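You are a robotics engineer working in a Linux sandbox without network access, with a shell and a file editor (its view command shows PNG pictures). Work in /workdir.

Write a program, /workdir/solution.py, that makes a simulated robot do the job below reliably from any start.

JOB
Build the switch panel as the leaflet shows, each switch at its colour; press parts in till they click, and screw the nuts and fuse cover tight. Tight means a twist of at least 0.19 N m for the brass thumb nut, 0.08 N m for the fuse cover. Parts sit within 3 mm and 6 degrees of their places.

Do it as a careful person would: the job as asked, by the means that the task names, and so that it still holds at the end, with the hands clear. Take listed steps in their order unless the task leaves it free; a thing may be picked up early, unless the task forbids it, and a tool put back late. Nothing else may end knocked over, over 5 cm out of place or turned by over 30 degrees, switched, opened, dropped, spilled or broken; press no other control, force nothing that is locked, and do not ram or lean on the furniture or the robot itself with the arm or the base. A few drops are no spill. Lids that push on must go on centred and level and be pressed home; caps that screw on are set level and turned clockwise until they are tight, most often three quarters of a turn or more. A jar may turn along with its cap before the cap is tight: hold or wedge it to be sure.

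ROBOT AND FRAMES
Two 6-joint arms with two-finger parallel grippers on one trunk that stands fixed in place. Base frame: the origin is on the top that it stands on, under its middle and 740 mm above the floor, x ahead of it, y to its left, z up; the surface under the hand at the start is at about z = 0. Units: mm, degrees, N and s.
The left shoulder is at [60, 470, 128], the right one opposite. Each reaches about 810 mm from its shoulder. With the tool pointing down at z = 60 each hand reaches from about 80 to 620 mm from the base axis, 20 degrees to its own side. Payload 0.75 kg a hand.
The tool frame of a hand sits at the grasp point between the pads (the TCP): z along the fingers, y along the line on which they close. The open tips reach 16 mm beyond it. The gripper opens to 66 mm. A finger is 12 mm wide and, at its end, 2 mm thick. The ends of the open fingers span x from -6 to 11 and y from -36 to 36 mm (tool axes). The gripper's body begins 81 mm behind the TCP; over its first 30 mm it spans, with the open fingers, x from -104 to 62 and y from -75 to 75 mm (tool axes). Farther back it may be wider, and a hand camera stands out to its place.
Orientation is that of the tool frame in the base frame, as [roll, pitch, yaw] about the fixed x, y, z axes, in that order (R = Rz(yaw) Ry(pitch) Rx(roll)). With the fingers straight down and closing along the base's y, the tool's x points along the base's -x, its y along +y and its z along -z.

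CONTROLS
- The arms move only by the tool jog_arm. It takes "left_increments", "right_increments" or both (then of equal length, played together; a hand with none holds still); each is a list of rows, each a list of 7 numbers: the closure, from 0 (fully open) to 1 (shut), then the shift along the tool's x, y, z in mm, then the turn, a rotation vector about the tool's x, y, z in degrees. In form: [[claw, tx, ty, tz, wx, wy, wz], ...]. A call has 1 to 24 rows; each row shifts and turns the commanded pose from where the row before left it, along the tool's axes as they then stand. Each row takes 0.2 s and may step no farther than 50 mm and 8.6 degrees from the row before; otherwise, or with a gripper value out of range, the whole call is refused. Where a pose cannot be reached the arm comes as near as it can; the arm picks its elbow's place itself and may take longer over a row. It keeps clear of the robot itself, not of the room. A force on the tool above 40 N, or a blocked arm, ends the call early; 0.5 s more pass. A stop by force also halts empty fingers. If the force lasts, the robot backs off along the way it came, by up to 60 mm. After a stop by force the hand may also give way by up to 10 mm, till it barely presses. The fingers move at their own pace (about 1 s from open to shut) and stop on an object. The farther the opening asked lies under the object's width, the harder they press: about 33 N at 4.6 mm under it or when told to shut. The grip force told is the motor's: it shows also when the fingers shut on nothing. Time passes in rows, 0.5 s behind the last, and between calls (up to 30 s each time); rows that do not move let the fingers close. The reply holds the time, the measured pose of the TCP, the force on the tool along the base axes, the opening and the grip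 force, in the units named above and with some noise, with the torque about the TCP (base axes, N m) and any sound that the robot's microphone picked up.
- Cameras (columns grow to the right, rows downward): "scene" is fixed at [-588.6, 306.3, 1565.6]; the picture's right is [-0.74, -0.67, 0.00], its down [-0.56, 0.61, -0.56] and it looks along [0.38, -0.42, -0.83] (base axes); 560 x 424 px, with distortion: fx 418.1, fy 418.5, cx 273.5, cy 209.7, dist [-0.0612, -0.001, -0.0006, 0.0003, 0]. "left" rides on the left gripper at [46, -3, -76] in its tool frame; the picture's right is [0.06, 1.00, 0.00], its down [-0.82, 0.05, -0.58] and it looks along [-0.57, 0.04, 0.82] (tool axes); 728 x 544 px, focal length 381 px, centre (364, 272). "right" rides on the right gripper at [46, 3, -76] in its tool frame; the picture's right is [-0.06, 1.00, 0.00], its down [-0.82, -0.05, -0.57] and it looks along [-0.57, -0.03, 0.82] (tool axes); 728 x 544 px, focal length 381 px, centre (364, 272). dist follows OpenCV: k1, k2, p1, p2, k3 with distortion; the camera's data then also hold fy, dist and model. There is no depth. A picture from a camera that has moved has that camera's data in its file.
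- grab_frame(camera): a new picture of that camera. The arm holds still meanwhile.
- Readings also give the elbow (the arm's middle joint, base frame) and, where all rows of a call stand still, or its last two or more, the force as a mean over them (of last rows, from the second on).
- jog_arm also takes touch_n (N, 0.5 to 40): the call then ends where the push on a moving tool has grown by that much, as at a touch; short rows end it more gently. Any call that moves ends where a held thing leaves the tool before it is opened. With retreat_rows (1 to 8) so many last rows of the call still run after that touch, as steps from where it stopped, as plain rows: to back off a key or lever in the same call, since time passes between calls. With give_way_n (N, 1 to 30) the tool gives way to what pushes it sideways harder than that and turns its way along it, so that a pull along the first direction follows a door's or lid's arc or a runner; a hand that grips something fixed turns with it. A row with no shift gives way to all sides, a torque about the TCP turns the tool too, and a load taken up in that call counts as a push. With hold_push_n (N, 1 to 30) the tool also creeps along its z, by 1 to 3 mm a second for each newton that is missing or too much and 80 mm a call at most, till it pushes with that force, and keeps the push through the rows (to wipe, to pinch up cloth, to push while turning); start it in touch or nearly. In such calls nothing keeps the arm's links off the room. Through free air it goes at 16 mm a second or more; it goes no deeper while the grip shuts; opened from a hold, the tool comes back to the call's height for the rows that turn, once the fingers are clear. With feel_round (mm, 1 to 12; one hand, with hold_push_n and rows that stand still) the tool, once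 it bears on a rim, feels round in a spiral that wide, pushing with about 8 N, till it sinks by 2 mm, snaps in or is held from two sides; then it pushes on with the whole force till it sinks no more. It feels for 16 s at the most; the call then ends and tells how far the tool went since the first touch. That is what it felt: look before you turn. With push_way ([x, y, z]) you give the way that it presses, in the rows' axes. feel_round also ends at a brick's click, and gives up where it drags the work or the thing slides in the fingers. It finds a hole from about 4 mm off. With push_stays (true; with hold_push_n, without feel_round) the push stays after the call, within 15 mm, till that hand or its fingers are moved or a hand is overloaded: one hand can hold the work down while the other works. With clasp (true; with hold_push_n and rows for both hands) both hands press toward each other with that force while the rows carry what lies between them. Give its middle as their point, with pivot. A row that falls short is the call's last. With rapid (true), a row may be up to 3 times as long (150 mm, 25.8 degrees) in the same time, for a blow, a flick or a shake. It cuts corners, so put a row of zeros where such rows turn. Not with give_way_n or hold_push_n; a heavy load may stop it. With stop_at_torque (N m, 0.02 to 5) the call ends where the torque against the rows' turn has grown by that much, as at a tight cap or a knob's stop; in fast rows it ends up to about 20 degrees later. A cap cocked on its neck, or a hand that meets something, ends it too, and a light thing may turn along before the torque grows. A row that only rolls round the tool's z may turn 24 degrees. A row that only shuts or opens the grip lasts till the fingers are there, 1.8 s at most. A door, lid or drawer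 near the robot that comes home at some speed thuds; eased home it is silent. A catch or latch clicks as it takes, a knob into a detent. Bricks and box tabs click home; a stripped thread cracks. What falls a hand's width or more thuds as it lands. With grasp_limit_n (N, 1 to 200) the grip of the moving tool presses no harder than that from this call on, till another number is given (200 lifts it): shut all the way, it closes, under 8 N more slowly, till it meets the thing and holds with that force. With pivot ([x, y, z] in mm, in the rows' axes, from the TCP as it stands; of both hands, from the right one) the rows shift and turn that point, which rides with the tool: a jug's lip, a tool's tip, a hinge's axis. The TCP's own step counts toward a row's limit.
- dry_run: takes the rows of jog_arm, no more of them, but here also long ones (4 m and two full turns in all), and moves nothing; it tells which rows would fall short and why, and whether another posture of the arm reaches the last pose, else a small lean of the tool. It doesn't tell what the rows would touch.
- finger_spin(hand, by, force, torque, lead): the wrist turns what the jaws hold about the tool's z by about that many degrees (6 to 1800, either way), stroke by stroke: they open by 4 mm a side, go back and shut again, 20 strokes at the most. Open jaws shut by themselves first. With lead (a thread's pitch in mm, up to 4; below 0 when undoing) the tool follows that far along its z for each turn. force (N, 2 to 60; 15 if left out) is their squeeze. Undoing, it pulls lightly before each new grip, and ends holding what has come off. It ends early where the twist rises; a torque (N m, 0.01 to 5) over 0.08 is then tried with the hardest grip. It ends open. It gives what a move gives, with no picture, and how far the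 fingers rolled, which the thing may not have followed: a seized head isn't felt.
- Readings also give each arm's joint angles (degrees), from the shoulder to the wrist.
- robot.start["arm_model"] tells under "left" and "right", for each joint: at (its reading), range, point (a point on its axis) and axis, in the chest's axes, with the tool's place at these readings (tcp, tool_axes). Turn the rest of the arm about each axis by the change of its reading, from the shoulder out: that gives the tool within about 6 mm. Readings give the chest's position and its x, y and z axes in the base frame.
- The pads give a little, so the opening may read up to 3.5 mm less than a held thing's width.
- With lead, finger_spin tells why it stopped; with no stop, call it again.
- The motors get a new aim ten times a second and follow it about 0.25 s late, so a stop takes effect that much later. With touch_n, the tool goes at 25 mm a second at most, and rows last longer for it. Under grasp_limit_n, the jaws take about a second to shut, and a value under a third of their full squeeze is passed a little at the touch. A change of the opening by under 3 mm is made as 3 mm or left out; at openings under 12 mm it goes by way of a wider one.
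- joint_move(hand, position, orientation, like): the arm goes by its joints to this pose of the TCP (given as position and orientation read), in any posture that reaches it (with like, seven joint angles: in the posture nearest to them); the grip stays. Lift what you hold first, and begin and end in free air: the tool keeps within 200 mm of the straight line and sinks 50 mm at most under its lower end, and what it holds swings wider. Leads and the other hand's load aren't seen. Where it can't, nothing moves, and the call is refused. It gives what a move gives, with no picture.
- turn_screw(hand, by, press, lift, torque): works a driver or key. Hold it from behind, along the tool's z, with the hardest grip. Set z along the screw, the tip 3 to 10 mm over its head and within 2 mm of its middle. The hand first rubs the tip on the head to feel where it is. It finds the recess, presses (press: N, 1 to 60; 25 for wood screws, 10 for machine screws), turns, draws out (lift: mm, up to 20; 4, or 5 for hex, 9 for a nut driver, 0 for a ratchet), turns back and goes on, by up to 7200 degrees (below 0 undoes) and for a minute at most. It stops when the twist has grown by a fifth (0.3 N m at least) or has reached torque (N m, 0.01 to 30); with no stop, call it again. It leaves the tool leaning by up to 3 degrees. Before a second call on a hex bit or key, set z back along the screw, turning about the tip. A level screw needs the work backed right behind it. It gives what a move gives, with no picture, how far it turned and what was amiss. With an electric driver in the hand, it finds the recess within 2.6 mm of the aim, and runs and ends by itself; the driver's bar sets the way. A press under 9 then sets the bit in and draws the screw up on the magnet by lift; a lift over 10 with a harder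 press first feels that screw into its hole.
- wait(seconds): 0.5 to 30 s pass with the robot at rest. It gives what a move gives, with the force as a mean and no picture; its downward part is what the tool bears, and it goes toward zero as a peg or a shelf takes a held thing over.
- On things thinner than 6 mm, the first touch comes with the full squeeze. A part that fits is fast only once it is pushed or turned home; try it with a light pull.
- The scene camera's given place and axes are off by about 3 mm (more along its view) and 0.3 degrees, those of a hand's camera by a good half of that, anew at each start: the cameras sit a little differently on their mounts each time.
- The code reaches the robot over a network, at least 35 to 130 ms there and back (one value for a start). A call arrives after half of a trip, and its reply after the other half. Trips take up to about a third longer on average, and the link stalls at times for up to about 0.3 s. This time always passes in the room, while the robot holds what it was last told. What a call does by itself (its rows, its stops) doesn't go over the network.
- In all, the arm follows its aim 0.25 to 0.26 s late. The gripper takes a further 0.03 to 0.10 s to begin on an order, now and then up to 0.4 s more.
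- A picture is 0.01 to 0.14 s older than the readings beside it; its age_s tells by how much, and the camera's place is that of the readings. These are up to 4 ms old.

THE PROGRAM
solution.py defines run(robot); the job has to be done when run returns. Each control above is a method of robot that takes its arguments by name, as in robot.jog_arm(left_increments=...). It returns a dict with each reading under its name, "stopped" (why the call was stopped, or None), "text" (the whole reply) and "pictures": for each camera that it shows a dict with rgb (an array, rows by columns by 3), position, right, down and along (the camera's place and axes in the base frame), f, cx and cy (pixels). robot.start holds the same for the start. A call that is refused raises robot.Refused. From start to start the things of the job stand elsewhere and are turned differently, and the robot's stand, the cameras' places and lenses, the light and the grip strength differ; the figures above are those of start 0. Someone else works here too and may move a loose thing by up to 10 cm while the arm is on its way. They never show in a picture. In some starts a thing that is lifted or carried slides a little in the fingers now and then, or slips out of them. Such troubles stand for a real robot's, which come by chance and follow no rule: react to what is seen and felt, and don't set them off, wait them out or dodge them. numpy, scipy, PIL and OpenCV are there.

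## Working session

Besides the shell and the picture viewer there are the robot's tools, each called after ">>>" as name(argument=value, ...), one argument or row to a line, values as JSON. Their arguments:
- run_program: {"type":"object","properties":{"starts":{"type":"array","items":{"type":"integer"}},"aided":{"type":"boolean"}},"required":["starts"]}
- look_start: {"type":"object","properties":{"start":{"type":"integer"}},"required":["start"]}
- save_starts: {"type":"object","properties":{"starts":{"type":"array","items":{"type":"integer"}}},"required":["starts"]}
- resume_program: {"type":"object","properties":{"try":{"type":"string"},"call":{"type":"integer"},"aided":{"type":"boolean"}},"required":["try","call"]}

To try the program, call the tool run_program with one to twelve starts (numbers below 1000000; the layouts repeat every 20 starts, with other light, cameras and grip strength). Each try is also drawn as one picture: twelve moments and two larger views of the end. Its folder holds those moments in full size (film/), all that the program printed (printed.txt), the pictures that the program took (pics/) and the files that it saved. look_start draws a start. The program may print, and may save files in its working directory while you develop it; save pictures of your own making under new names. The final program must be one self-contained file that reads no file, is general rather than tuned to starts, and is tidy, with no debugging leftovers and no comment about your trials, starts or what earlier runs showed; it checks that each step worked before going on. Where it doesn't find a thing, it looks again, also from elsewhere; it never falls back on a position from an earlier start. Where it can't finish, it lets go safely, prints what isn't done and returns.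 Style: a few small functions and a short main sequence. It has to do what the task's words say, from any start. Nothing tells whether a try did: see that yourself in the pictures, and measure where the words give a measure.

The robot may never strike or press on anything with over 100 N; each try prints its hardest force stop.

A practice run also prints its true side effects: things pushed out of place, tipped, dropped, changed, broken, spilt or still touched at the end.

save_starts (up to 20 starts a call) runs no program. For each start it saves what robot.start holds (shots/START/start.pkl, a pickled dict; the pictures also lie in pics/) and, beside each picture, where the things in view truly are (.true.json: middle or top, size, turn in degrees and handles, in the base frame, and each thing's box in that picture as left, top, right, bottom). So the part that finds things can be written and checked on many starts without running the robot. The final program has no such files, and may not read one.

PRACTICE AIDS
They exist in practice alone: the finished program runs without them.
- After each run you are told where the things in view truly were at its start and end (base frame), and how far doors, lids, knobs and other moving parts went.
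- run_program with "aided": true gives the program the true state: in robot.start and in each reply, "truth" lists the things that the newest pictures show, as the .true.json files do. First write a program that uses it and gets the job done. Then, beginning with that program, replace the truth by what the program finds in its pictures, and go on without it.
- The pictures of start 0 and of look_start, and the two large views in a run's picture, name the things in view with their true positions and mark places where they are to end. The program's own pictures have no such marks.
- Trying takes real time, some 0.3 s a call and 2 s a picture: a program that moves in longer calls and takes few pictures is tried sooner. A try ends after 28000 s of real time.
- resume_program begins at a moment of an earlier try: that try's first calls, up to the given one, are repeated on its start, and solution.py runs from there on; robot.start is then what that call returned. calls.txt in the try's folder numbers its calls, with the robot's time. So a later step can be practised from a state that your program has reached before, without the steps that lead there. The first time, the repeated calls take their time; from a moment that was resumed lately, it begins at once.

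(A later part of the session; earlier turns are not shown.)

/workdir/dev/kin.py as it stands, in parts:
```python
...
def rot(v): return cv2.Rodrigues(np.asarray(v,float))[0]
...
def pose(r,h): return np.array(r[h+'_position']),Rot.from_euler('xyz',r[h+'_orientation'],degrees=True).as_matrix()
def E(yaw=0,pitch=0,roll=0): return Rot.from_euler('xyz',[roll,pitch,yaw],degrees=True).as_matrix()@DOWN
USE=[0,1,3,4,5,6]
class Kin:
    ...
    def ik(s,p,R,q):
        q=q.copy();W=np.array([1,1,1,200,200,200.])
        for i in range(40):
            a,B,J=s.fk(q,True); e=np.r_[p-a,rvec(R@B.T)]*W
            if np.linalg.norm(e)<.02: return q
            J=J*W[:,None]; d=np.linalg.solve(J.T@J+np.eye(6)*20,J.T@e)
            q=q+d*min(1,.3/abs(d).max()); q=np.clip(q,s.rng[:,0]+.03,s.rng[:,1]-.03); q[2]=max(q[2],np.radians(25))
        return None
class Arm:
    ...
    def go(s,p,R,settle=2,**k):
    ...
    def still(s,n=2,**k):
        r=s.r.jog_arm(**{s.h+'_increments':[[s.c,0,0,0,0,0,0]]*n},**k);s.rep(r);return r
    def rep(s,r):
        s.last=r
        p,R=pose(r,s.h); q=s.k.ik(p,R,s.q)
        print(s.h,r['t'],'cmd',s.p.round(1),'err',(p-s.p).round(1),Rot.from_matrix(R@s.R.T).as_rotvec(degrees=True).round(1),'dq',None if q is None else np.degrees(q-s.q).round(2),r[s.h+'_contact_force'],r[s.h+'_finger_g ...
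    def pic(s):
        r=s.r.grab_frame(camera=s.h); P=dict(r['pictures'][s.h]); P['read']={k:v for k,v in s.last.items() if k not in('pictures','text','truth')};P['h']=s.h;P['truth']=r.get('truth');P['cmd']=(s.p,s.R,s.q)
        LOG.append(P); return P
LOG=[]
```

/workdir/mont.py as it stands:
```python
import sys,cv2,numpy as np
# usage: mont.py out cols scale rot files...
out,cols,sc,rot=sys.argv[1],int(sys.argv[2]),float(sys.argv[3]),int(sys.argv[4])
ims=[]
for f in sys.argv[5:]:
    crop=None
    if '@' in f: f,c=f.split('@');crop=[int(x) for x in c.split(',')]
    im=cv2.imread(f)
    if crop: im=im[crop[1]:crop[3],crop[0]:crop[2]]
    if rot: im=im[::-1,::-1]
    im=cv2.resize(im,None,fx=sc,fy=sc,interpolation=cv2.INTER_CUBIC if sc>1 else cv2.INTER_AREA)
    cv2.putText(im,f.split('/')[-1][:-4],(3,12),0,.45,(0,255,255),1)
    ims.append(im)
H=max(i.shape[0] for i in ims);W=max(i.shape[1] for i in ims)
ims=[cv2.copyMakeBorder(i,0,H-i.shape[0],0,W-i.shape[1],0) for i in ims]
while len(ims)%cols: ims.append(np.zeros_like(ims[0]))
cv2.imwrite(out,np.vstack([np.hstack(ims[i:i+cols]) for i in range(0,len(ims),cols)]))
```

>>> run_program(
  starts=[7,16,6,1],
  aided=true,
)

```text
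start 7: the program crashed; ended at 0 s after 0 calls; force stops 0; side effects: none; picture: runs/004_start7/film.png
truly, at the start (base frame, mm): led driver middle [471.0, 217.0, 22.0], turned -45.0 degrees; dimmer unit middle [374.0, 310.0, 41.0], turned -88.0 degrees; plywood fascia middle [420.0, -40.0, 37.0], turned -90.0 degrees; fuse middle [260.0, -308.0, 35.0], turned -90.0 degrees; terminal block middle [347.0, -360.0, 21.0], turned 84.0 degrees; brass thumb nut middle [513.0, -161.0, 22.0], turned 2.0 degrees; brass thumb nut middle [491.0, -233.0, 22.0], turned 39.0 degrees; red snap-in switch middle [310.0, 175.0, 31.0], turned -90.0 degrees; green snap-in switch middle [310.0, 275.0, 31.0], turned -90.0 degrees; blue snap-in switch middle [310.0, 225.0, 31.0], turned -90.0 degrees; round outlet middle [260.0, -255.0, 33.0], turned -90.0 degrees; dimmer knob middle [475.0, -60.0, 23.0], turned 9.0 degrees; fuse cover middle [240.0, -378.0, 25.0], turned -34.0 degrees; panel housing middle [305.0, -40.0, 42.0], turned -90.0 degrees; switch panel board middle [370.0, -40.0, 19.0], turned -90.0 degrees; switch panel leaflet middle [658.0, -69.0, 133.0], turned -91.0 degrees
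truly, at the end (base frame, mm): led driver middle [471.0, 217.0, 22.0], turned -45.0 degrees; dimmer unit middle [374.0, 310.0, 41.0], turned -88.0 degrees; plywood fascia middle [420.0, -40.0, 37.0], turned -90.0 degrees; fuse middle [260.0, -308.0, 35.0], turned -90.0 degrees; terminal block middle [347.0, -360.0, 21.0], turned 84.0 degrees; brass thumb nut middle [513.0, -161.0, 22.0], turned 2.0 degrees; brass thumb nut middle [491.0, -233.0, 22.0], turned 39.0 degrees; red snap-in switch middle [310.0, 175.0, 31.0], turned -90.0 degrees; green snap-in switch middle [310.0, 275.0, 31.0], turned -90.0 degrees; blue snap-in switch middle [310.0, 225.0, 31.0], turned -90.0 degrees; round outlet middle [260.0, -255.0, 33.0], turned -90.0 degrees; dimmer knob middle [475.0, -60.0, 23.0], turned 9.0 degrees; fuse cover middle [240.0, -378.0, 25.0], turned -34.0 degrees; panel housing middle [305.0, -40.0, 42.0], turned -90.0 degrees; switch panel board middle [370.0, -40.0, 19.0], turned -90.0 degrees; switch panel leaflet middle [658.0, -69.0, 133.0], turned -91.0 degrees
Traceback (most recent call last):
  File "solution.py", line 68, in run
    A.go([300,sg*300,250],E())
    ~~~~^^^^^^^^^^^^^^^^^^^^^^
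  File "solution.py", line 43, in go
    q=s.k.ik(a,B,q)
  File "solution.py", line 25, in ik
    q=q.copy();W=np.array([1,1,1,200,200,200.])
      ^^^^^^
AttributeError: 'NoneType' object has no attribute 'copy'

start 16: the program ran to its end; ended at 128 s after 99 calls; force stops 0; side effects: none; picture: runs/004_start16/film.png
truly, at the start (base frame, mm): led driver middle [461.0, 298.0, 22.0], turned 171.0 degrees; dimmer unit middle [223.0, 30.0, 41.0], turned -139.0 degrees; plywood fascia middle [420.0, -40.0, 37.0], turned -90.0 degrees; fuse middle [260.0, -308.0, 35.0], turned -90.0 degrees; terminal block middle [496.0, 60.0, 21.0], turned -177.0 degrees; brass thumb nut middle [238.0, -350.0, 22.0], turned -157.0 degrees; brass thumb nut middle [355.0, -390.0, 22.0], turned 21.0 degrees; red snap-in switch middle [310.0, 175.0, 31.0], turned -90.0 degrees; green snap-in switch middle [310.0, 275.0, 31.0], turned -90.0 degrees; blue snap-in switch middle [310.0, 225.0, 31.0], turned -90.0 degrees; round outlet middle [260.0, -255.0, 33.0], turned -90.0 degrees; dimmer knob middle [288.0, -355.0, 23.0], turned 154.0 degrees; fuse cover middle [224.0, -87.0, 25.0], turned 40.0 degrees; panel housing middle [305.0, -40.0, 42.0], turned -90.0 degrees; switch panel board middle [370.0, -40.0, 19.0], turned -90.0 degrees; switch panel leaflet middle [666.0, 25.0, 133.0], turned -86.0 degrees
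truly, at the end (base frame, mm): led driver middle [461.0, 298.0, 22.0], turned 171.0 degrees; dimmer unit middle [223.0, 30.0, 41.0], turned -139.0 degrees; plywood fascia middle [420.0, -40.0, 37.0], turned -90.0 degrees; fuse middle [260.0, -308.0, 35.0], turned -90.0 degrees; terminal block middle [496.0, 60.0, 21.0], turned -177.0 degrees; brass thumb nut middle [238.0, -350.0, 22.0], turned -157.0 degrees; brass thumb nut middle [355.0, -390.0, 22.0], turned 21.0 degrees; red snap-in switch middle [310.0, 175.0, 31.0], turned -90.0 degrees; green snap-in switch middle [310.0, 275.0, 31.0], turned -90.0 degrees; blue snap-in switch middle [310.0, 225.0, 31.0], turned -90.0 degrees; round outlet middle [260.0, -255.0, 33.0], turned -90.0 degrees; dimmer knob middle [288.0, -355.0, 23.0], turned 154.0 degrees; fuse cover middle [224.0, -87.0, 25.0], turned 40.0 degrees; panel housing middle [305.0, -40.0, 42.0], turned -90.0 degrees; switch panel board middle [370.0, -40.0, 19.0], turned -90.0 degrees
80.  140.] err [-0.7 -2.6 -1.1] [-0.2 -0.1 -0.1] dq [-0.14 -0.33  0.5  -0.2  -0.08  0.06] [-0.2, -0.2, -0.3] 66.0 None
right 96.6 cmd [ 238. -350.  140.] err [0.6 3.4 1.5] [ 0.3 -0.3 -0.1] dq [ 0.68  0.16 -0.35 -0.07 -0.21  0.78] [1.0, 0.3, 1.4] 66.0 None
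right 98.2 cmd [ 238. -350.   60.] err [1.4 4.5 3.5] [ 0.5 -0.7  0.2] dq [ 0.82 -0.29 -0.52 -0.1  -0.    0.66] [-1.0, 1.1, 1.9] 66.0 None
right 100.3 cmd [ 238. -350.   56.] err [0.4 4.2 1. ] [ 0.8 -0.1  0.1] dq [ 0.83  0.4  -0.12  1.62 -0.59 -0.72] [0.5, 1.1, -0.2] 66.0 None
right 102.4 cmd [ 238. -350.  140.] err [-2.4 -1.5 -3.3] [0.3 0.1 0.1] dq [-0.24 -0.5   0.96  0.35 -0.57 -0.36] [0.5, -1.1, -0.7] 66.0 None
right 104.2 cmd [ 355. -390.  140.] err [-4.8  3.1 -2.6] [0.5 0.5 0.3] dq [ 0.45 -0.34  0.81  0.6  -0.12 -0.05] [-2.1, -0.3, -0.3] 66.0 None
right 105.8 cmd [ 355. -390.   60.] err [0.6 4.5 2.9] [ 1.  -0.3 -0. ] dq [ 0.25 -0.34 -0.23  1.06  0.04 -0.33] [-0.5, -0.6, 1.6] 66.0 None
right 108.0 cmd [ 355. -390.   56.] err [0.  5.1 0. ] [0.6 0.1 0.2] dq [ 0.79  0.25 -0.04  1.12 -0.03 -0.33] [1.6, 0.1, 0.3] 66.0 None
right 110.1 cmd [ 355. -390.  140.] err [-3.8 -1.2 -2. ] [ 0.5  0.5 -0.3] dq [-0.49 -0.4   0.75  0.78  0.02 -0.47] [-2.1, -0.5, -0.6] 66.0 None
right 111.7 cmd [ 288. -355.  140.] err [ 1.1  0.7 -0.2] [ 0.5  0.2 -0.2] dq [-0.37  0.24 -0.14  0.57 -0.17 -0.33] [1.4, 0.4, 0.5] 66.0 None
right 113.3 cmd [ 288. -355.   63.] err [-0.2  3.8  2.9] [ 0.8 -0.4 -0. ] dq [ 0.41 -0.5  -0.14  0.61 -0.03  0.11] [-0.4, 0.6, 0.1] 66.0 None
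right 115.4 cmd [ 288. -355.   59.] err [-0.   5.   0.8] [0.7 0.1 0.5] dq [ 0.76  0.39 -0.26  1.38  0.1  -0.76] [1.6, 0.7, -1.3] 66.0 None
right 117.5 cmd [ 288. -355.  140.] err [-3.  -1.4 -1.4] [ 0.2  0.3 -0.2] dq [-0.2  -0.48  0.63  0.35  0.01 -0.06] [-1.1, -1.4, -2.3] 66.0 None
right 120.1 cmd [224. -87. 140.] err [ 1.3 -1.9 -2.3] [-0.5 -0.1 -0.1] dq [-0.15  0.15  0.24 -0.24  0.05 -0.01] [-0.1, -2.6, -0.6] 66.0 None
right 121.7 cmd [224. -87.  67.] err [0.  2.9 3.2] [ 0.1 -0.4 -0.1] dq [ 0.3   0.05 -0.73 -0.35  0.45  0.53] [-0.3, 0.7, 1.5] 66.0 None
right 123.8 cmd [224. -87.  63.] err [ 4.6  0.1 -3.8] [-0.6 -0.2 -0.7] dq [-0.4   0.99 -0.56 -0.62  0.4   0.6 ] [0.7, 2.0, -1.5] 66.0 None
right 125.8 cmd [224. -87. 150.] err [-0.8 -0.6 -1.6] [-0.4 -0.2  0.2] dq [ 0.21  0.13  0.15 -0.28  0.11  0.03] [-1.2, -2.8, -0.7] 66.0 None
right 128.4 cmd [ 300. -300.  250.] err [-1.6  0.9 -6.1] [-0.3  1.1 -0.1] dq [ 0.06  0.5   0.68  0.39 -0.11  0.17] [-0.6, -0.1, -0.4] 66.0 None

start 6: the program ran to its end; ended at 124 s after 100 calls; force stops 0; side effects: none; picture: runs/004_start6/film.png
truly, at the start (base frame, mm): led driver middle [486.0, 275.0, 22.0], turned 161.0 degrees; dimmer unit middle [295.0, 342.0, 31.0], turned -180.0 degrees; plywood fascia middle [420.0, -40.0, 37.0], turned -90.0 degrees; fuse middle [260.0, -308.0, 35.0], turned -90.0 degrees; terminal block middle [366.0, -382.0, 21.0], turned 1.0 degrees; brass thumb nut middle [281.0, -409.0, 10.0], turned 121.0 degrees; brass thumb nut middle [176.0, -224.0, 7.0], turned 0.0 degrees; red snap-in switch middle [310.0, 175.0, 31.0], turned -90.0 degrees; green snap-in switch middle [310.0, 275.0, 31.0], turned -90.0 degrees; blue snap-in switch middle [310.0, 225.0, 31.0], turned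 -90.0 degrees; round outlet middle [260.0, -255.0, 33.0], turned -90.0 degrees; dimmer knob middle [498.0, -230.0, 23.0], turned 97.0 degrees; fuse cover middle [216.0, -317.0, 25.0], turned 101.0 degrees; panel housing middle [305.0, -40.0, 42.0], turned -90.0 degrees; switch panel board middle [370.0, -40.0, 19.0], turned -90.0 degrees
truly, at the end (base frame, mm): led driver middle [486.0, 275.0, 22.0], turned 161.0 degrees; dimmer unit middle [295.0, 342.0, 31.0], turned -180.0 degrees; plywood fascia middle [420.0, -40.0, 37.0], turned -90.0 degrees; fuse middle [260.0, -308.0, 35.0], turned -90.0 degrees; terminal block middle [366.0, -382.0, 21.0], turned 1.0 degrees; brass thumb nut middle [281.0, -409.0, 10.0], turned 121.0 degrees; brass thumb nut middle [176.0, -224.0, 7.0], turned 0.0 degrees; red snap-in switch middle [310.0, 175.0, 31.0], turned -90.0 degrees; green snap-in switch middle [310.0, 275.0, 31.0], turned -90.0 degrees; blue snap-in switch middle [310.0, 225.0, 31.0], turned -90.0 degrees; round outlet middle [260.0, -255.0, 33.0], turned -90.0 degrees; dimmer knob middle [480.0, -141.0, 23.0], turned 109.0 degrees; fuse cover middle [216.0, -317.0, 25.0], turned 101.0 degrees; panel housing middle [305.0, -40.0, 42.0], turned -90.0 degrees; switch panel board middle [370.0, -40.0, 19.0], turned -90.0 degrees; switch panel leaflet middle [661.0, -104.0, 133.0], turned -92.0 degrees
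2.  140.] err [-3.4 -0.6 -1.9] [ 0.4  0.4 -0.2] dq [-0.23 -0.32  0.67  0.53 -0.01 -0.19] [-2.0, -0.7, 0.0] 66.0 None
right 91.8 cmd [ 281. -409.  140.] err [0.3 2.3 0.7] [ 0.3 -0.1 -0.1] dq [ 0.34  0.02 -0.13  0.25 -0.07  0.43] [2.1, 0.7, 0.5] 66.0 None
right 93.4 cmd [ 281. -409.   57.] err [0.8 2.4 3. ] [ 0.7 -0.2 -0.4] dq [ 0.02 -0.39 -0.34  0.77  0.37  0.02] [0.6, -0.1, 1.4] 66.0 None
right 95.5 cmd [ 281. -409.   53.] err [1.  3.3 2.7] [ 0.6 -0.4  0. ] dq [ 0.62 -0.38 -0.09  0.7   0.12  0.23] [0.2, 1.1, 1.0] 66.0 None
right 97.5 cmd [ 281. -409.  140.] err [-3.6  0.4 -2.2] [ 0.5  0.5 -0.1] dq [-0.17 -0.35  0.63  0.63  0.07 -0.24] [-2.0, -1.3, -1.5] 66.0 None
right 99.9 cmd [ 176. -224.  140.] err [-1.1 -2.7 -1.2] [-0.3 -0.  -0.3] dq [ 0.14 -0.28  0.47 -0.16  0.16  0.43] [-0.5, -1.6, -0.5] 66.0 None
right 101.5 cmd [ 176. -224.   45.] err [0.1 3.5 4. ] [ 0.6 -0.5 -0.1] dq [ 0.47 -0.42 -0.46 -0.37  0.16  0.75] [-0.1, 1.0, 1.1] 66.0 None
right 103.5 cmd [ 176. -224.   41.] err [2.2 1.6 1.8] [-0.1 -0.5 -0.4] dq [ 0.09  0.2  -0.53 -0.14  0.75  0.19] [0.4, 0.5, 0.2] 66.0 None
right 105.6 cmd [ 176. -224.  140.] err [-2.6 -1.1 -0.7] [-0.4 -0.   0.2] dq [ 0.6  -0.1   0.22 -0.21  0.31  0.4 ] [-0.5, -1.5, -1.0] 66.0 None
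right 108.5 cmd [ 498. -230.  140.] err [-3.3  0.8 -2.1] [-0.1  0.8 -0.2] dq [0.16 0.08 0.19 0.29 0.49 0.27] [-2.4, -1.9, -0.6] 66.0 None
right 110.1 cmd [ 498. -230.   63.] err [-1.   3.7  2.9] [ 0.2 -0.  -0.1] dq [ 0.37 -0.09 -0.42  0.16  0.39  0.4 ] [0.3, 0.9, 0.1] 66.0 None
right 112.1 cmd [ 498. -230.   59.] err [-3.2  3.9 -8. ] [0.1 1.5 0. ] dq [ 0.43  1.05 -0.26  0.31  0.49  0.49] [2.2, 1.8, -0.5] 66.0 None
right 114.2 cmd [ 498. -230.  140.] err [-2.6 -1.3 -2.2] [ 0.   0.8 -0. ] dq [-0.15 -0.08  0.47  0.44  0.25 -0.18] [-3.4, -1.8, -0.8] 66.0 None
right 117.0 cmd [ 216. -317.  140.] err [0.5 1.5 1.2] [ 0.4  0.  -0.2] dq [-0.09  0.06 -0.26  0.29 -0.07  0.07] [0.8, 0.7, 1.4] 66.0 None
right 118.6 cmd [ 216. -317.   67.] err [0.1 3.1 3.5] [ 0.5 -0.4 -0.2] dq [ 0.55 -0.39 -0.45 -0.01  0.28  0.72] [0.2, 0.6, 1.4] 66.0 None
right 120.7 cmd [ 216. -317.   63.] err [-0.8  3.   1.9] [0.2 0.2 0. ] dq [ 0.93  0.07 -0.47 -0.74  0.39  1.62] [1.5, 2.1, 0.8] 66.0 None
right 122.5 cmd [ 216. -317.  150.] err [-2.2 -2.5 -2.5] [-0.2  0.3 -0.2] dq [ 0.1  -0.39  0.63  0.01  0.13  0.32] [-1.0, -1.3, -1.3] 66.0 None
right 124.2 cmd [ 300. -300.  250.] err [-3.9 -0.5 -1.3] [-0.1  0.2  0.6] dq [ 0.34 -0.51  0.75  0.03 -0.01 -0.26] [-1.6, -0.4, -1.5] 66.0 None

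start 1: the program ran to its end; ended at 117 s after 94 calls; force stops 0; side effects: none; picture: runs/004_start1/film.png
truly, at the start (base frame, mm): led driver middle [103.0, 137.0, 19.0], turned 131.0 degrees; dimmer unit middle [91.0, 271.0, 34.0], turned -55.0 degrees; plywood fascia middle [320.0, 10.0, 37.0], turned -90.0 degrees; terminal block middle [365.0, -183.0, 21.0], turned -105.0 degrees; brass thumb nut middle [403.0, -232.0, 22.0], turned -101.0 degrees; red snap-in switch middle [210.0, 225.0, 31.0], turned -90.0 degrees; green snap-in switch middle [210.0, 325.0, 31.0], turned -90.0 degrees; blue snap-in switch middle [210.0, 275.0, 31.0], turned -90.0 degrees; round outlet middle [160.0, -205.0, 33.0], turned -90.0 degrees; dimmer knob middle [72.0, -190.0, 8.0], turned -115.0 degrees; fuse cover middle [257.0, -216.0, 25.0], turned -178.0 degrees; switch panel board middle [270.0, 10.0, 19.0], turned -90.0 degrees; switch panel leaflet middle [568.0, 76.0, 133.0], turned -90.0 degrees; panel housing middle [205.0, 10.0, 42.0], turned -90.0 degrees
truly, at the end (base frame, mm): led driver middle [103.0, 137.0, 19.0], turned 131.0 degrees; dimmer unit middle [91.0, 271.0, 34.0], turned -55.0 degrees; plywood fascia middle [320.0, 10.0, 37.0], turned -90.0 degrees; terminal block middle [365.0, -183.0, 21.0], turned -105.0 degrees; brass thumb nut middle [403.0, -232.0, 22.0], turned -101.0 degrees; red snap-in switch middle [210.0, 225.0, 31.0], turned -90.0 degrees; green snap-in switch middle [210.0, 325.0, 31.0], turned -90.0 degrees; blue snap-in switch middle [210.0, 275.0, 31.0], turned -90.0 degrees; round outlet middle [160.0, -205.0, 33.0], turned -90.0 degrees; dimmer knob middle [72.0, -190.0, 8.0], turned -115.0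 degrees; fuse cover middle [257.0, -216.0, 25.0], turned -178.0 degrees; switch panel board middle [270.0, 10.0, 19.0], turned -90.0 degrees; panel housing middle [205.0, 10.0, 42.0], turned -90.0 degrees; switch panel leaflet middle [568.0, 76.0, 133.0], turned -90.0 degrees
[-1.6 -4.  -1.7] [-0.1 -0.3  0.2] dq [ 0.32 -0.73  0.97 -0.33 -0.16  0.29] [-0.6, -1.2, -0.9] 65.9 None
right 85.5 cmd [ 365. -183.  140.] err [-3.  -0.9 -0.7] [0.  0.2 0. ] dq [ 0.13 -0.38  0.63  0.17 -0.1   0.08] [-2.6, -0.8, -1.1] 65.9 None
right 87.1 cmd [ 365. -183.   58.] err [1.6 4.1 7.1] [ 0.5 -0.5  0.2] dq [ 0.23 -0.33 -0.99  0.05  0.65 -0.04] [0.9, 0.0, 2.0] 65.9 None
right 89.2 cmd [ 365. -183.   54.] err [-0.9  3.6 -2.6] [-0.2  0.5  0.4] dq [ 0.35  0.73 -0.6   0.72  0.4  -0.58] [1.0, 3.0, -0.5] 65.9 None
right 91.2 cmd [ 365. -183.  140.] err [ 0.1 -2.4  0.8] [-0.3 -0.   0.2] dq [-0.17 -0.22  0.12 -0.16  0.29 -0.4 ] [-1.6, -1.6, -0.5] 65.9 None
right 92.6 cmd [ 403. -232.  140.] err [0.2 3.7 1.1] [ 0.1 -0.1  0. ] dq [ 0.39  0.29 -0.6   0.01  0.2   0.37] [-0.4, 0.9, 1.5] 65.9 None
right 94.2 cmd [ 403. -232.   60.] err [1.9 5.4 5.6] [ 0.6 -0.5  0.2] dq [ 0.36 -0.15 -0.94  0.23  0.3   0.01] [1.0, 0.6, 1.4] 65.9 None
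right 96.2 cmd [ 403. -232.   56.] err [-1.2  4.8 -2.2] [0.3 0.7 0.2] dq [ 0.46  0.68 -0.52  0.84  0.4  -0.2 ] [2.2, 1.5, -1.1] 65.9 None
right 98.3 cmd [ 403. -232.  140.] err [-2.2 -1.8 -0.1] [-0.   0.3 -0.2] dq [-0.1  -0.35  0.45  0.18  0.17  0.03] [-0.8, -2.2, -0.9] 65.9 None
right 101.3 cmd [  72. -190.  140.] err [ 3.6 -2.1 -0.2] [-0.4 -0.7 -0.1] dq [-0.26 -0.12  0.22 -0.66  0.34  0.  ] [-0.1, -1.9, -0.9] 65.9 None
right 102.9 cmd [  72. -190.   48.] err [1.9 4.2 5.6] [ 0.7 -0.7  0. ] dq [ 0.11 -0.38 -0.83 -0.88  0.6   0.55] [-0.3, -0.3, 1.2] 65.9 None
right 105.0 cmd [  72. -190.   44.] err [3.5 3.3 1.2] [ 0.  -1.  -0.4] dq [-0.39  0.66 -0.64 -0.82  0.7   0.25] [-0.3, 2.3, 0.5] 65.9 None
right 107.0 cmd [  72. -190.  140.] err [ 0.  -3.7 -2.9] [-0.2 -0.8  0.2] dq [ 0.65 -0.32  0.98 -0.9  -0.24  0.79] [-0.5, -1.6, -0.5] 65.9 None
right 109.2 cmd [ 257. -216.  140.] err [-4.6 -1.9  2.2] [-0.2  0.   0.1] dq [ 0.6  -0.79  0.35 -0.16  0.69  0.52] [-1.5, -0.2, -0.9] 65.9 None
right 110.8 cmd [ 257. -216.   67.] err [-1.5  2.8  5.8] [ 0.7 -0.5 -0.1] dq [ 0.53 -0.87 -0.2  -0.02  0.25  0.58] [-0.6, 0.4, 0.9] 65.9 None
right 112.9 cmd [ 257. -216.   63.] err [0.5 1.8 0.4] [-0.3  0.  -0.1] dq [ 0.32  0.33 -0.53 -0.39  0.56  0.62] [0.8, 2.1, 0.6] 65.9 None
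right 114.7 cmd [ 257. -216.  150.] err [ 0.  -3.  -0.9] [-0.4 -0.3 -0.3] dq [ 0.08 -0.29  0.5  -0.67  0.07  0.58] [-1.8, -2.6, -0.6] 65.9 None
right 116.5 cmd [ 300. -300.  250.] err [-2.2 -0.1 -2.4] [ 0.4  0.1 -0.1] dq [-0.03 -0.47  0.92  0.39 -0.6   0.09] [-1.3, -1.4, -2.8] 65.9 None
```

```bash
cd /workdir; P=runs/004_start16/pics; ls $P | grep png | tr '\n' ' '; grep unreach runs/004_start16/printed.txt; python3 mont.py pics/m.png 4 0.66 1 $(ls $P/*left.png | tail -n +2 | head -16)
```

```text
000_left.png 000_right.png 000_scene.png 005_left.png 007_left.png 009_left.png 012_left.png 014_left.png 017_left.png 019_left.png 021_left.png 024_left.png 026_left.png 029_left.png 031_left.png 033_left.png 038_left.png 041_left.png 046_left.png 048_left.png 052_left.png 054_left.png 060_right.png 062_right.png 064_right.png 067_right.png 069_right.png 072_right.png 074_right.png 076_right.png 079_right.png 081_right.png 084_right.png 086_right.png 088_right.png 093_right.png 096_right.png 101_right.png 103_right.png 108_right.png 110_right.png 115_right.png 117_right.png unreachable left [496.  60. 140.]
```

View /workdir/pics/m.png

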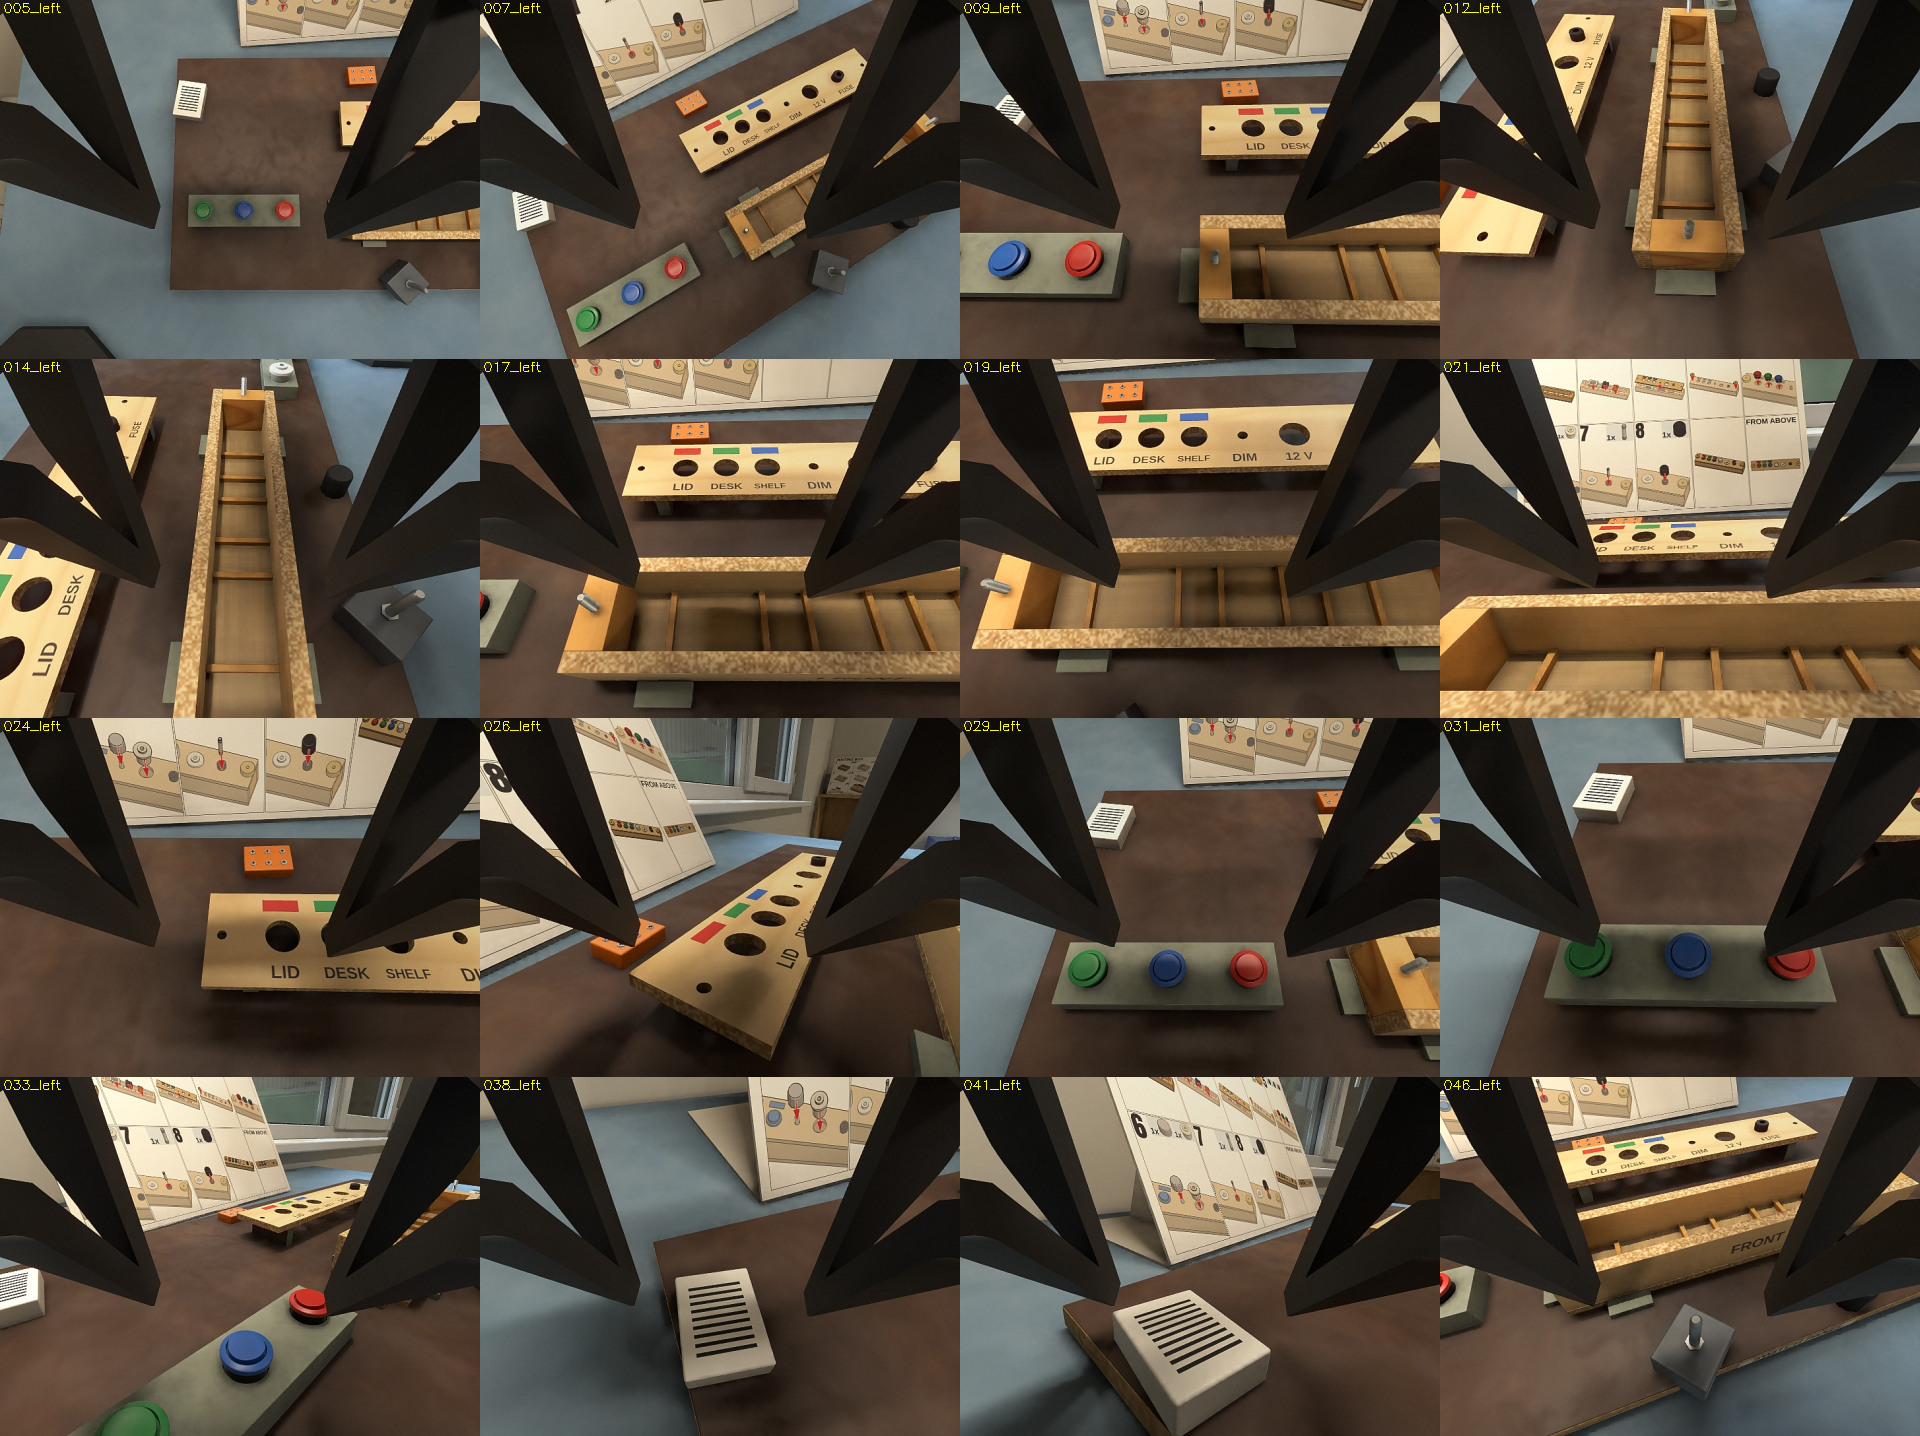

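```bash
cd /workdir; P=runs/004_start16/pics; C=@130,0,600,330; python3 mont.py pics/m.png 4 1 1 $P/048_left.png$C $P/054_left.png$C $P/079_right.png$C $P/081_right.png$C $P/086_right.png$C $P/088_right.png$C $P/093_right.png$C $P/096_right.png$C $P/108_right.png$C $P/110_right.png$C $P/115_right.png$C $P/067_right.png$C
```

```text
(no output)
```

View /workdir/pics/m.png

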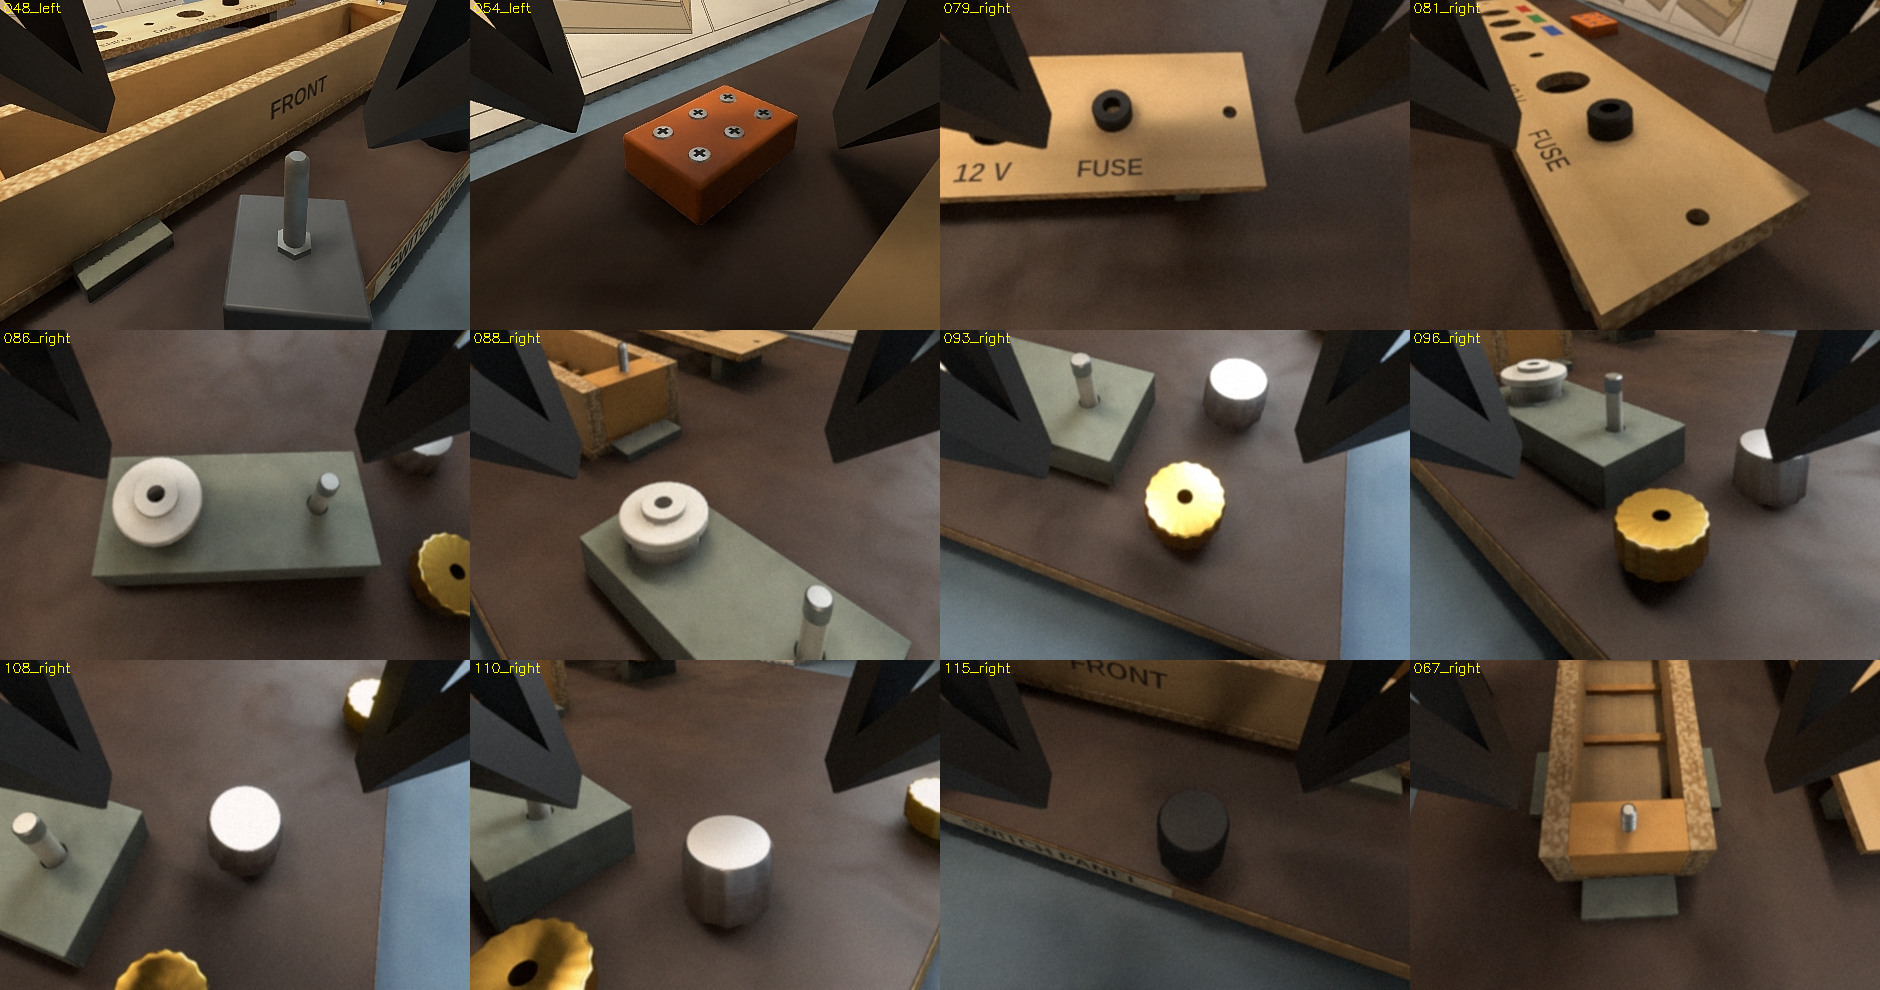

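```bash
cd /workdir; python3 -c "import torch" 2>&1 | tail -1; python3 -c "import numba" 2>&1 | tail -1;python3 -c "import matplotlib" 2>&1 | tail -1; cat > dev/truecam.py <<'E'
import sys; sys.path.insert(0,'/workdir/dev')
from kin import *
from scipy.optimize import least_squares
import itertools
def camR(P): return Rot.from_matrix(np.array([P['right'],P['down'],P['along']]).T).as_matrix()
def proj(X,c,R):
    Y=(X-c)@R
    return Y[:,:2]/Y[:,2:]*381.4+[364,272],Y[:,2]
def truecam(P):
    c0,R0=np.array(P['position']),camR(P); ob=[]
    for t in P['truth']:
        if 'box' not in t or t['tilt'] or 'leaflet' in t['name']: continue
        C=np.array(list(itertools.product([-.5,.5],repeat=3)))*t['size']
        C=C@rot([0,0,np.radians(t['yaw'])]).T+[*t['centre'][:2],np.mean(t['foot_top_z'])]
        if proj(C,c0,R0)[1].min()<30: continue
        b=np.array(t['box'],float); m=(b>0)&(b<[728,544,728,544])
        ob.append((C,b,m))
    def res(x):
        o=[]
        for C,b,m in ob:
            u,_=proj(C,c0+x[:3],rot(x[3:])@R0); o+=list((np.r_[u.min(0),u.max(0)]-b)[m])
        return np.r_[o,x[:3]/30,x[3:]/.2]
    r=least_squares(res,np.zeros(6),loss='soft_l1',x_scale=[1,1,1,.01,.01,.01])
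    sd=np.sqrt(np.diag(np.linalg.inv(r.jac.T@r.jac)))
    return c0+r.x[:3],rot(r.x[3:])@R0,r,sd
if __name__=='__main__':
    np.set_printoptions(suppress=True,linewidth=200,precision=1)
    for P in pickle.load(open(sys.argv[1],'rb')):
        c,R,r,sd=truecam(P);h=P['h']
        if sd[:3].max()>2.5: continue
        p,T=pose(P['read'],h)
        tcp=c+R@camR(P).T@(p-P['position'])
        print(h[0],len(r.fun)-6,'%.1f'%np.std(r.fun),'dtcp',tcp-p,'drot w',np.degrees(r.x[3:]),'tool',T.T@np.degrees(r.x[3:]),'q',np.array(P['read'][h+'_joint angles'])[USE].round())
E
python3 dev/truecam.py runs/004_start16/log.pkl
```

```text
ModuleNotFoundError: No module named 'torch'
ModuleNotFoundError: No module named 'numba'
ModuleNotFoundError: No module named 'matplotlib'
```

```bash
cd /workdir; python3 -c "
import pickle
L=pickle.load(open('runs/004_start16/log.pkl','rb'))
print(L[3]['truth'][:3], L[3].keys())"; ls runs/004_start16/pics | head
```

```text
[{'name': 'led driver', 'centre': [461.0, 298.0, 22.0], 'size': [50.0, 38.0, 14.0], 'yaw': 171.0, 'tilt': 0, 'foot_top_z': [15.0, 29.0]}, {'name': 'dimmer unit', 'centre': [223.0, 30.0, 41.0], 'size': [34.0, 38.0, 51.0], 'yaw': -139.0, 'tilt': 0, 'foot_top_z': [15.0, 66.0]}, {'name': 'plywood fascia', 'centre': [420.0, -40.0, 37.0], 'size': [280.0, 58.0, 28.0], 'yaw': -90.0, 'tilt': 0, 'foot_top_z': [23.0, 51.0]}] dict_keys(['position', 'right', 'down', 'along', 'f', 'cx', 'cy', 'age_s', 'rgb', 'read', 'h', 'truth', 'cmd'])
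000_left.json
000_left.png
000_right.json
000_right.png
000_scene.json
000_scene.png
005_left.json
005_left.png
007_left.json
007_left.png
```

```bash
cd /workdir; P=runs/004_start16/pics; python3 mont.py pics/m.png 2 1 0 $P/012_left.png $P/019_left.png $P/005_left.png $P/062_right.png
```

```text
(no output)
```

View /workdir/pics/m.png

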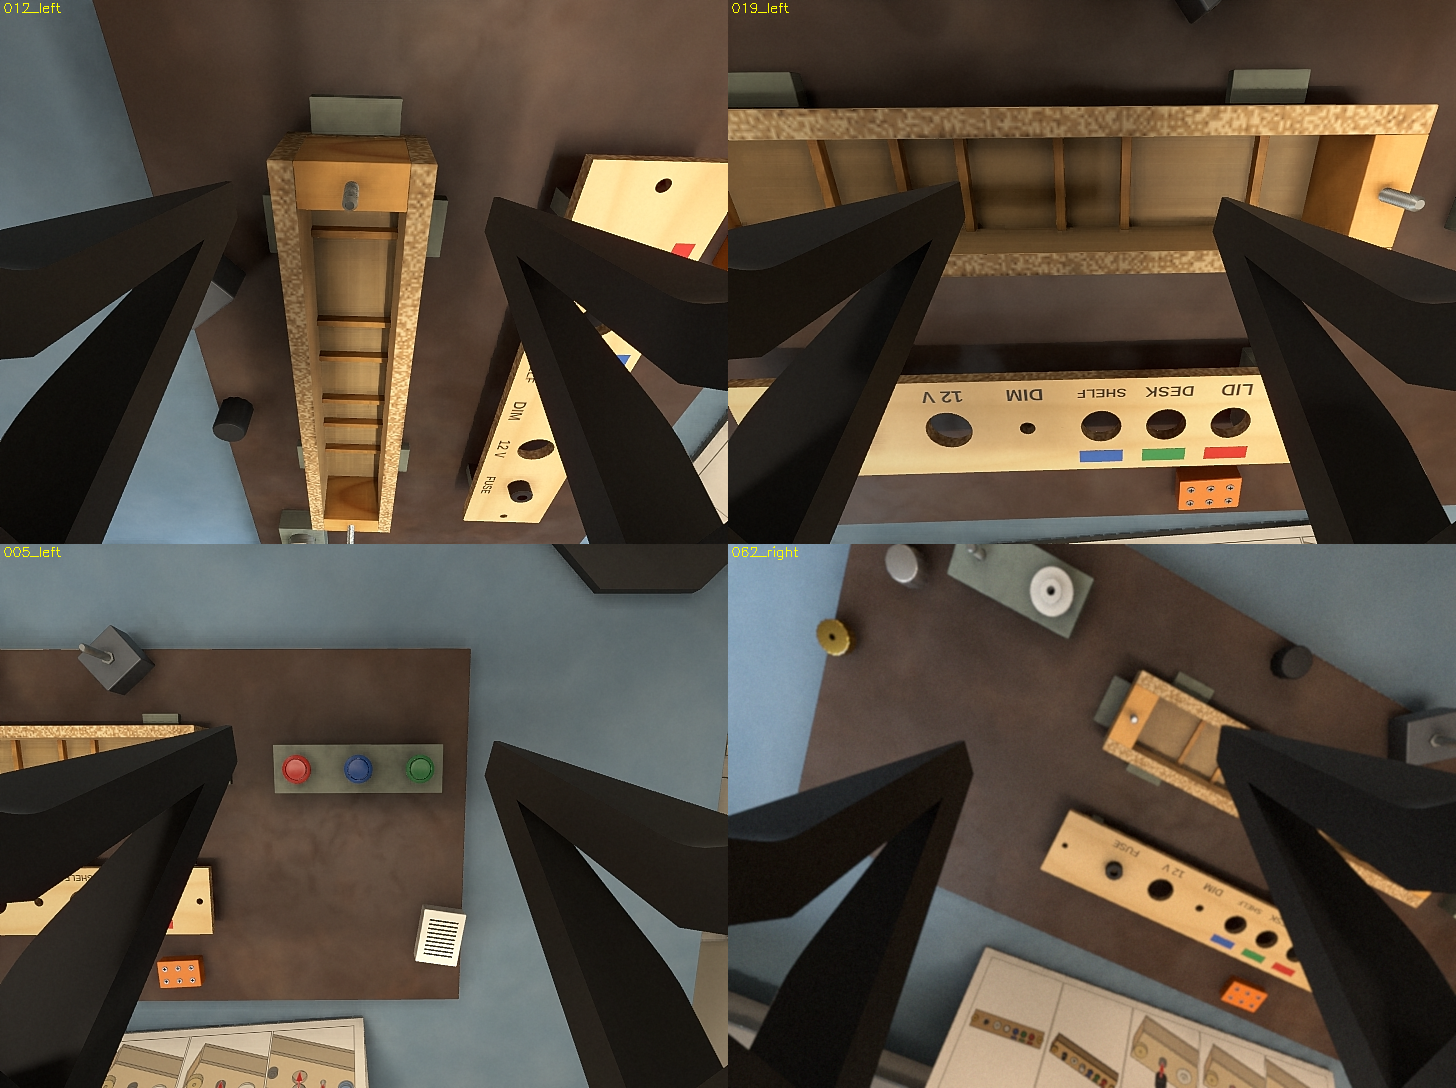

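```bash
cd /workdir; cat > dev/click.py <<'E'
import sys; sys.path.insert(0,'/workdir/dev')
from truecam import *
np.set_printoptions(suppress=True,linewidth=200,precision=1)
L=pickle.load(open('runs/004_start16/log.pkl','rb')); b=np.array([370,-40,0])
def fit(P,pts):
    c0,R0=np.array(P['position'])-b,camR(P);U=np.array([p[:2] for p in pts]);X=np.array([p[2:] for p in pts])
    r=least_squares(lambda x:np.r_[(proj(X,c0+x[:3],rot(x[3:])@R0)[0]-U).ravel(),x[:3]/20],np.zeros(6))
    c,R=c0+r.x[:3],rot(r.x[3:])@R0;p,T=pose(P['read'],P['h'])
    print('rms',r.fun.std().round(2),r.x[:3],np.degrees(r.x[3:]),'tcp',c+R@R0.T@(p-P['position'])-(p-b))
    def back(n,z,*uv):
        o=[]
        for u in uv:
            d=R@np.r_[(np.array(u)-[364,272])/381.4,1];o.append((c+d*(z-c[2])/d[2])[:2])
        print('  ',n,*o)
    return back
zf=43
B=fit(L[3],[(267,160,-94,140,55),(437,164,-36,140,55),(391,532,-36,-140,55),(313,529,-94,-140,55),(591,160,21,140,zf),(464,521,21,-140,zf),(540,522,79,-140,zf)])
B('inner',55,(297,210),(406,212),(325,517),(351,190));B('ribs',25,(355,232),(355,321),(355,355),(355,398),(355,422),(355,448));B('hole',zf,(663,185),(503,516),(536,449));B('stop',21,(310,96),(403,99),(263,196),(270,252),(447,200),(440,257))
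B=fit(L[0],[(470,105,-160,360,15),(458,455,160,360,15),(212,323,21,140,zf),(213,390,79,140,zf),(295,224,-60,215,44),(357,224,-60,265,44),(420,223,-60,315,44),(194,182,-94,140,55)])
B('rack',33,(273,201),(442,200),(442,248),(274,249))
B=fit(L[20],[(412,126,-94,-140,55),(375,203,-36,-140,55),(342,266,21,-140,zf),(313,324,79,-140,zf),(323,47,-110,-215,45),(104,92,-15,-350,28),(564,118,-146,-47,35),(516,451,126,100,26)])
B('rack',33,(365,35),(342,94),(220,29));B('holes',zf,(336,301),(432,345),(471,364),(507,381),(538,395));B('holder',51,(386,328))
B=fit(L[6],[(710,105,-94,140,55),(221,429,50,-45,zf),(300,428,50,-4,zf),(482,495,126,100,26),(690,205,-65,131,68)])
B('holes',zf,(373,426),(437,424),(502,422),(352,451),(395,461),(415,449),(457,459),(477,447),(517,457));B('h',55,(0,110),(0,140),(230,254),(230,276))
E
python3 dev/click.py
```

```text
rms 0.69 [8.6 4.8 1.3] [ 1.5  2.7 -2.9] tcp [2.6 6.8 0.1]
   inner [-85.2 121.6] [-45.1 122.3] [ -84.5 -119.8] [-65.2 130.1]
   ribs [-65.4  97.3] [-65.2  42.2] [-65.1  15.7] [-64.9 -23.6] [-64.8 -49. ] [-64.7 -80.2]
   hole [ 50.6 131.1] [  49.1 -131.6] [ 50.  -42.2]
   stop [-83.7 154.9] [-47.1 154.7] [-108.   112.1] [-108.3   82.2] [-24.1 113.1] [-23.4  82.8]
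rms 0.91 [7.5 7.4 3.4] [-1.1  2.4 -3.5] tcp [3.7 5.2 3.1]
   rack [-79.8 194.7] [-79.6 334.9] [-39.8 335.7] [-40. 194.]
rms 0.63 [5.7 0.8 3.2] [-0.7 -0.7  0. ] tcp [ 6.8 -0.2  3.5]
   rack [-130.2 -194.9] [ -90.9 -193.4] [ -90.6 -284.3]
   holes [  51.1 -131.1] [ 50.9 -41.2] [51.8 -2.2] [52.1 34.6] [51.9 66.7]
   holder [ 50.6 -85.5]
rms 1.34 [5.7 7.  1.1] [ 0.6  2.  -3.4] tcp [ 2.9  6.  -0. ]
   holes [50.4 31. ] [50.2 62.9] [50.  95.4] [66.9 20.2] [74.8 42.5] [66.7 52.6] [74.6 75. ] [66.5 84.6] [ 74.4 106.5]
   h [-95.1 -85.4] [-86.3 -88.8] [-46.1 -21.6] [-37.3 -22.9]
```

```bash
cd /workdir; cat dev/kin.py > solution.py; sed -i 's/q\[2\]=max(q\[2\],np.radians(25))/q[2]=max(q[2],np.radians(14))/; s/        print(s.h,r\[/        log(s.h,r[/' solution.py; cat >> solution.py <<'E'
def log(*a): print(*a,file=open('log.txt','a'))
def run(robot):
    L,Rr=Arm(robot,'left'),Arm(robot,'right')
    for A,sg in((L,1),(Rr,-1)):
        A.go([400,sg*300,300],E(0,-40))
        for c in (0,.25,.5,.75,1,0):
            A.c=c;A.still(8);A.pic()
    # one hand seen by the other
    Rr.c=.6
    Rr.go([330,-60,200],E(0,0))
    L.go([330,20,260],E(-90,-50)); L.pic()
    Rr.go([330,-60,200],E(90,0)); L.pic()
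    Rr.go([330,-60,200],E(45,0)); L.pic()
    L.go([330,130,280],E(-90,-55)); L.pic()
    Rr.go([330,-60,200],E(90,0)); L.pic()
    Rr.go([330,-60,200],E(0,0)); L.pic()
    pickle.dump(LOG,open('log.pkl','wb'))
E
```

```text
(no output)
```

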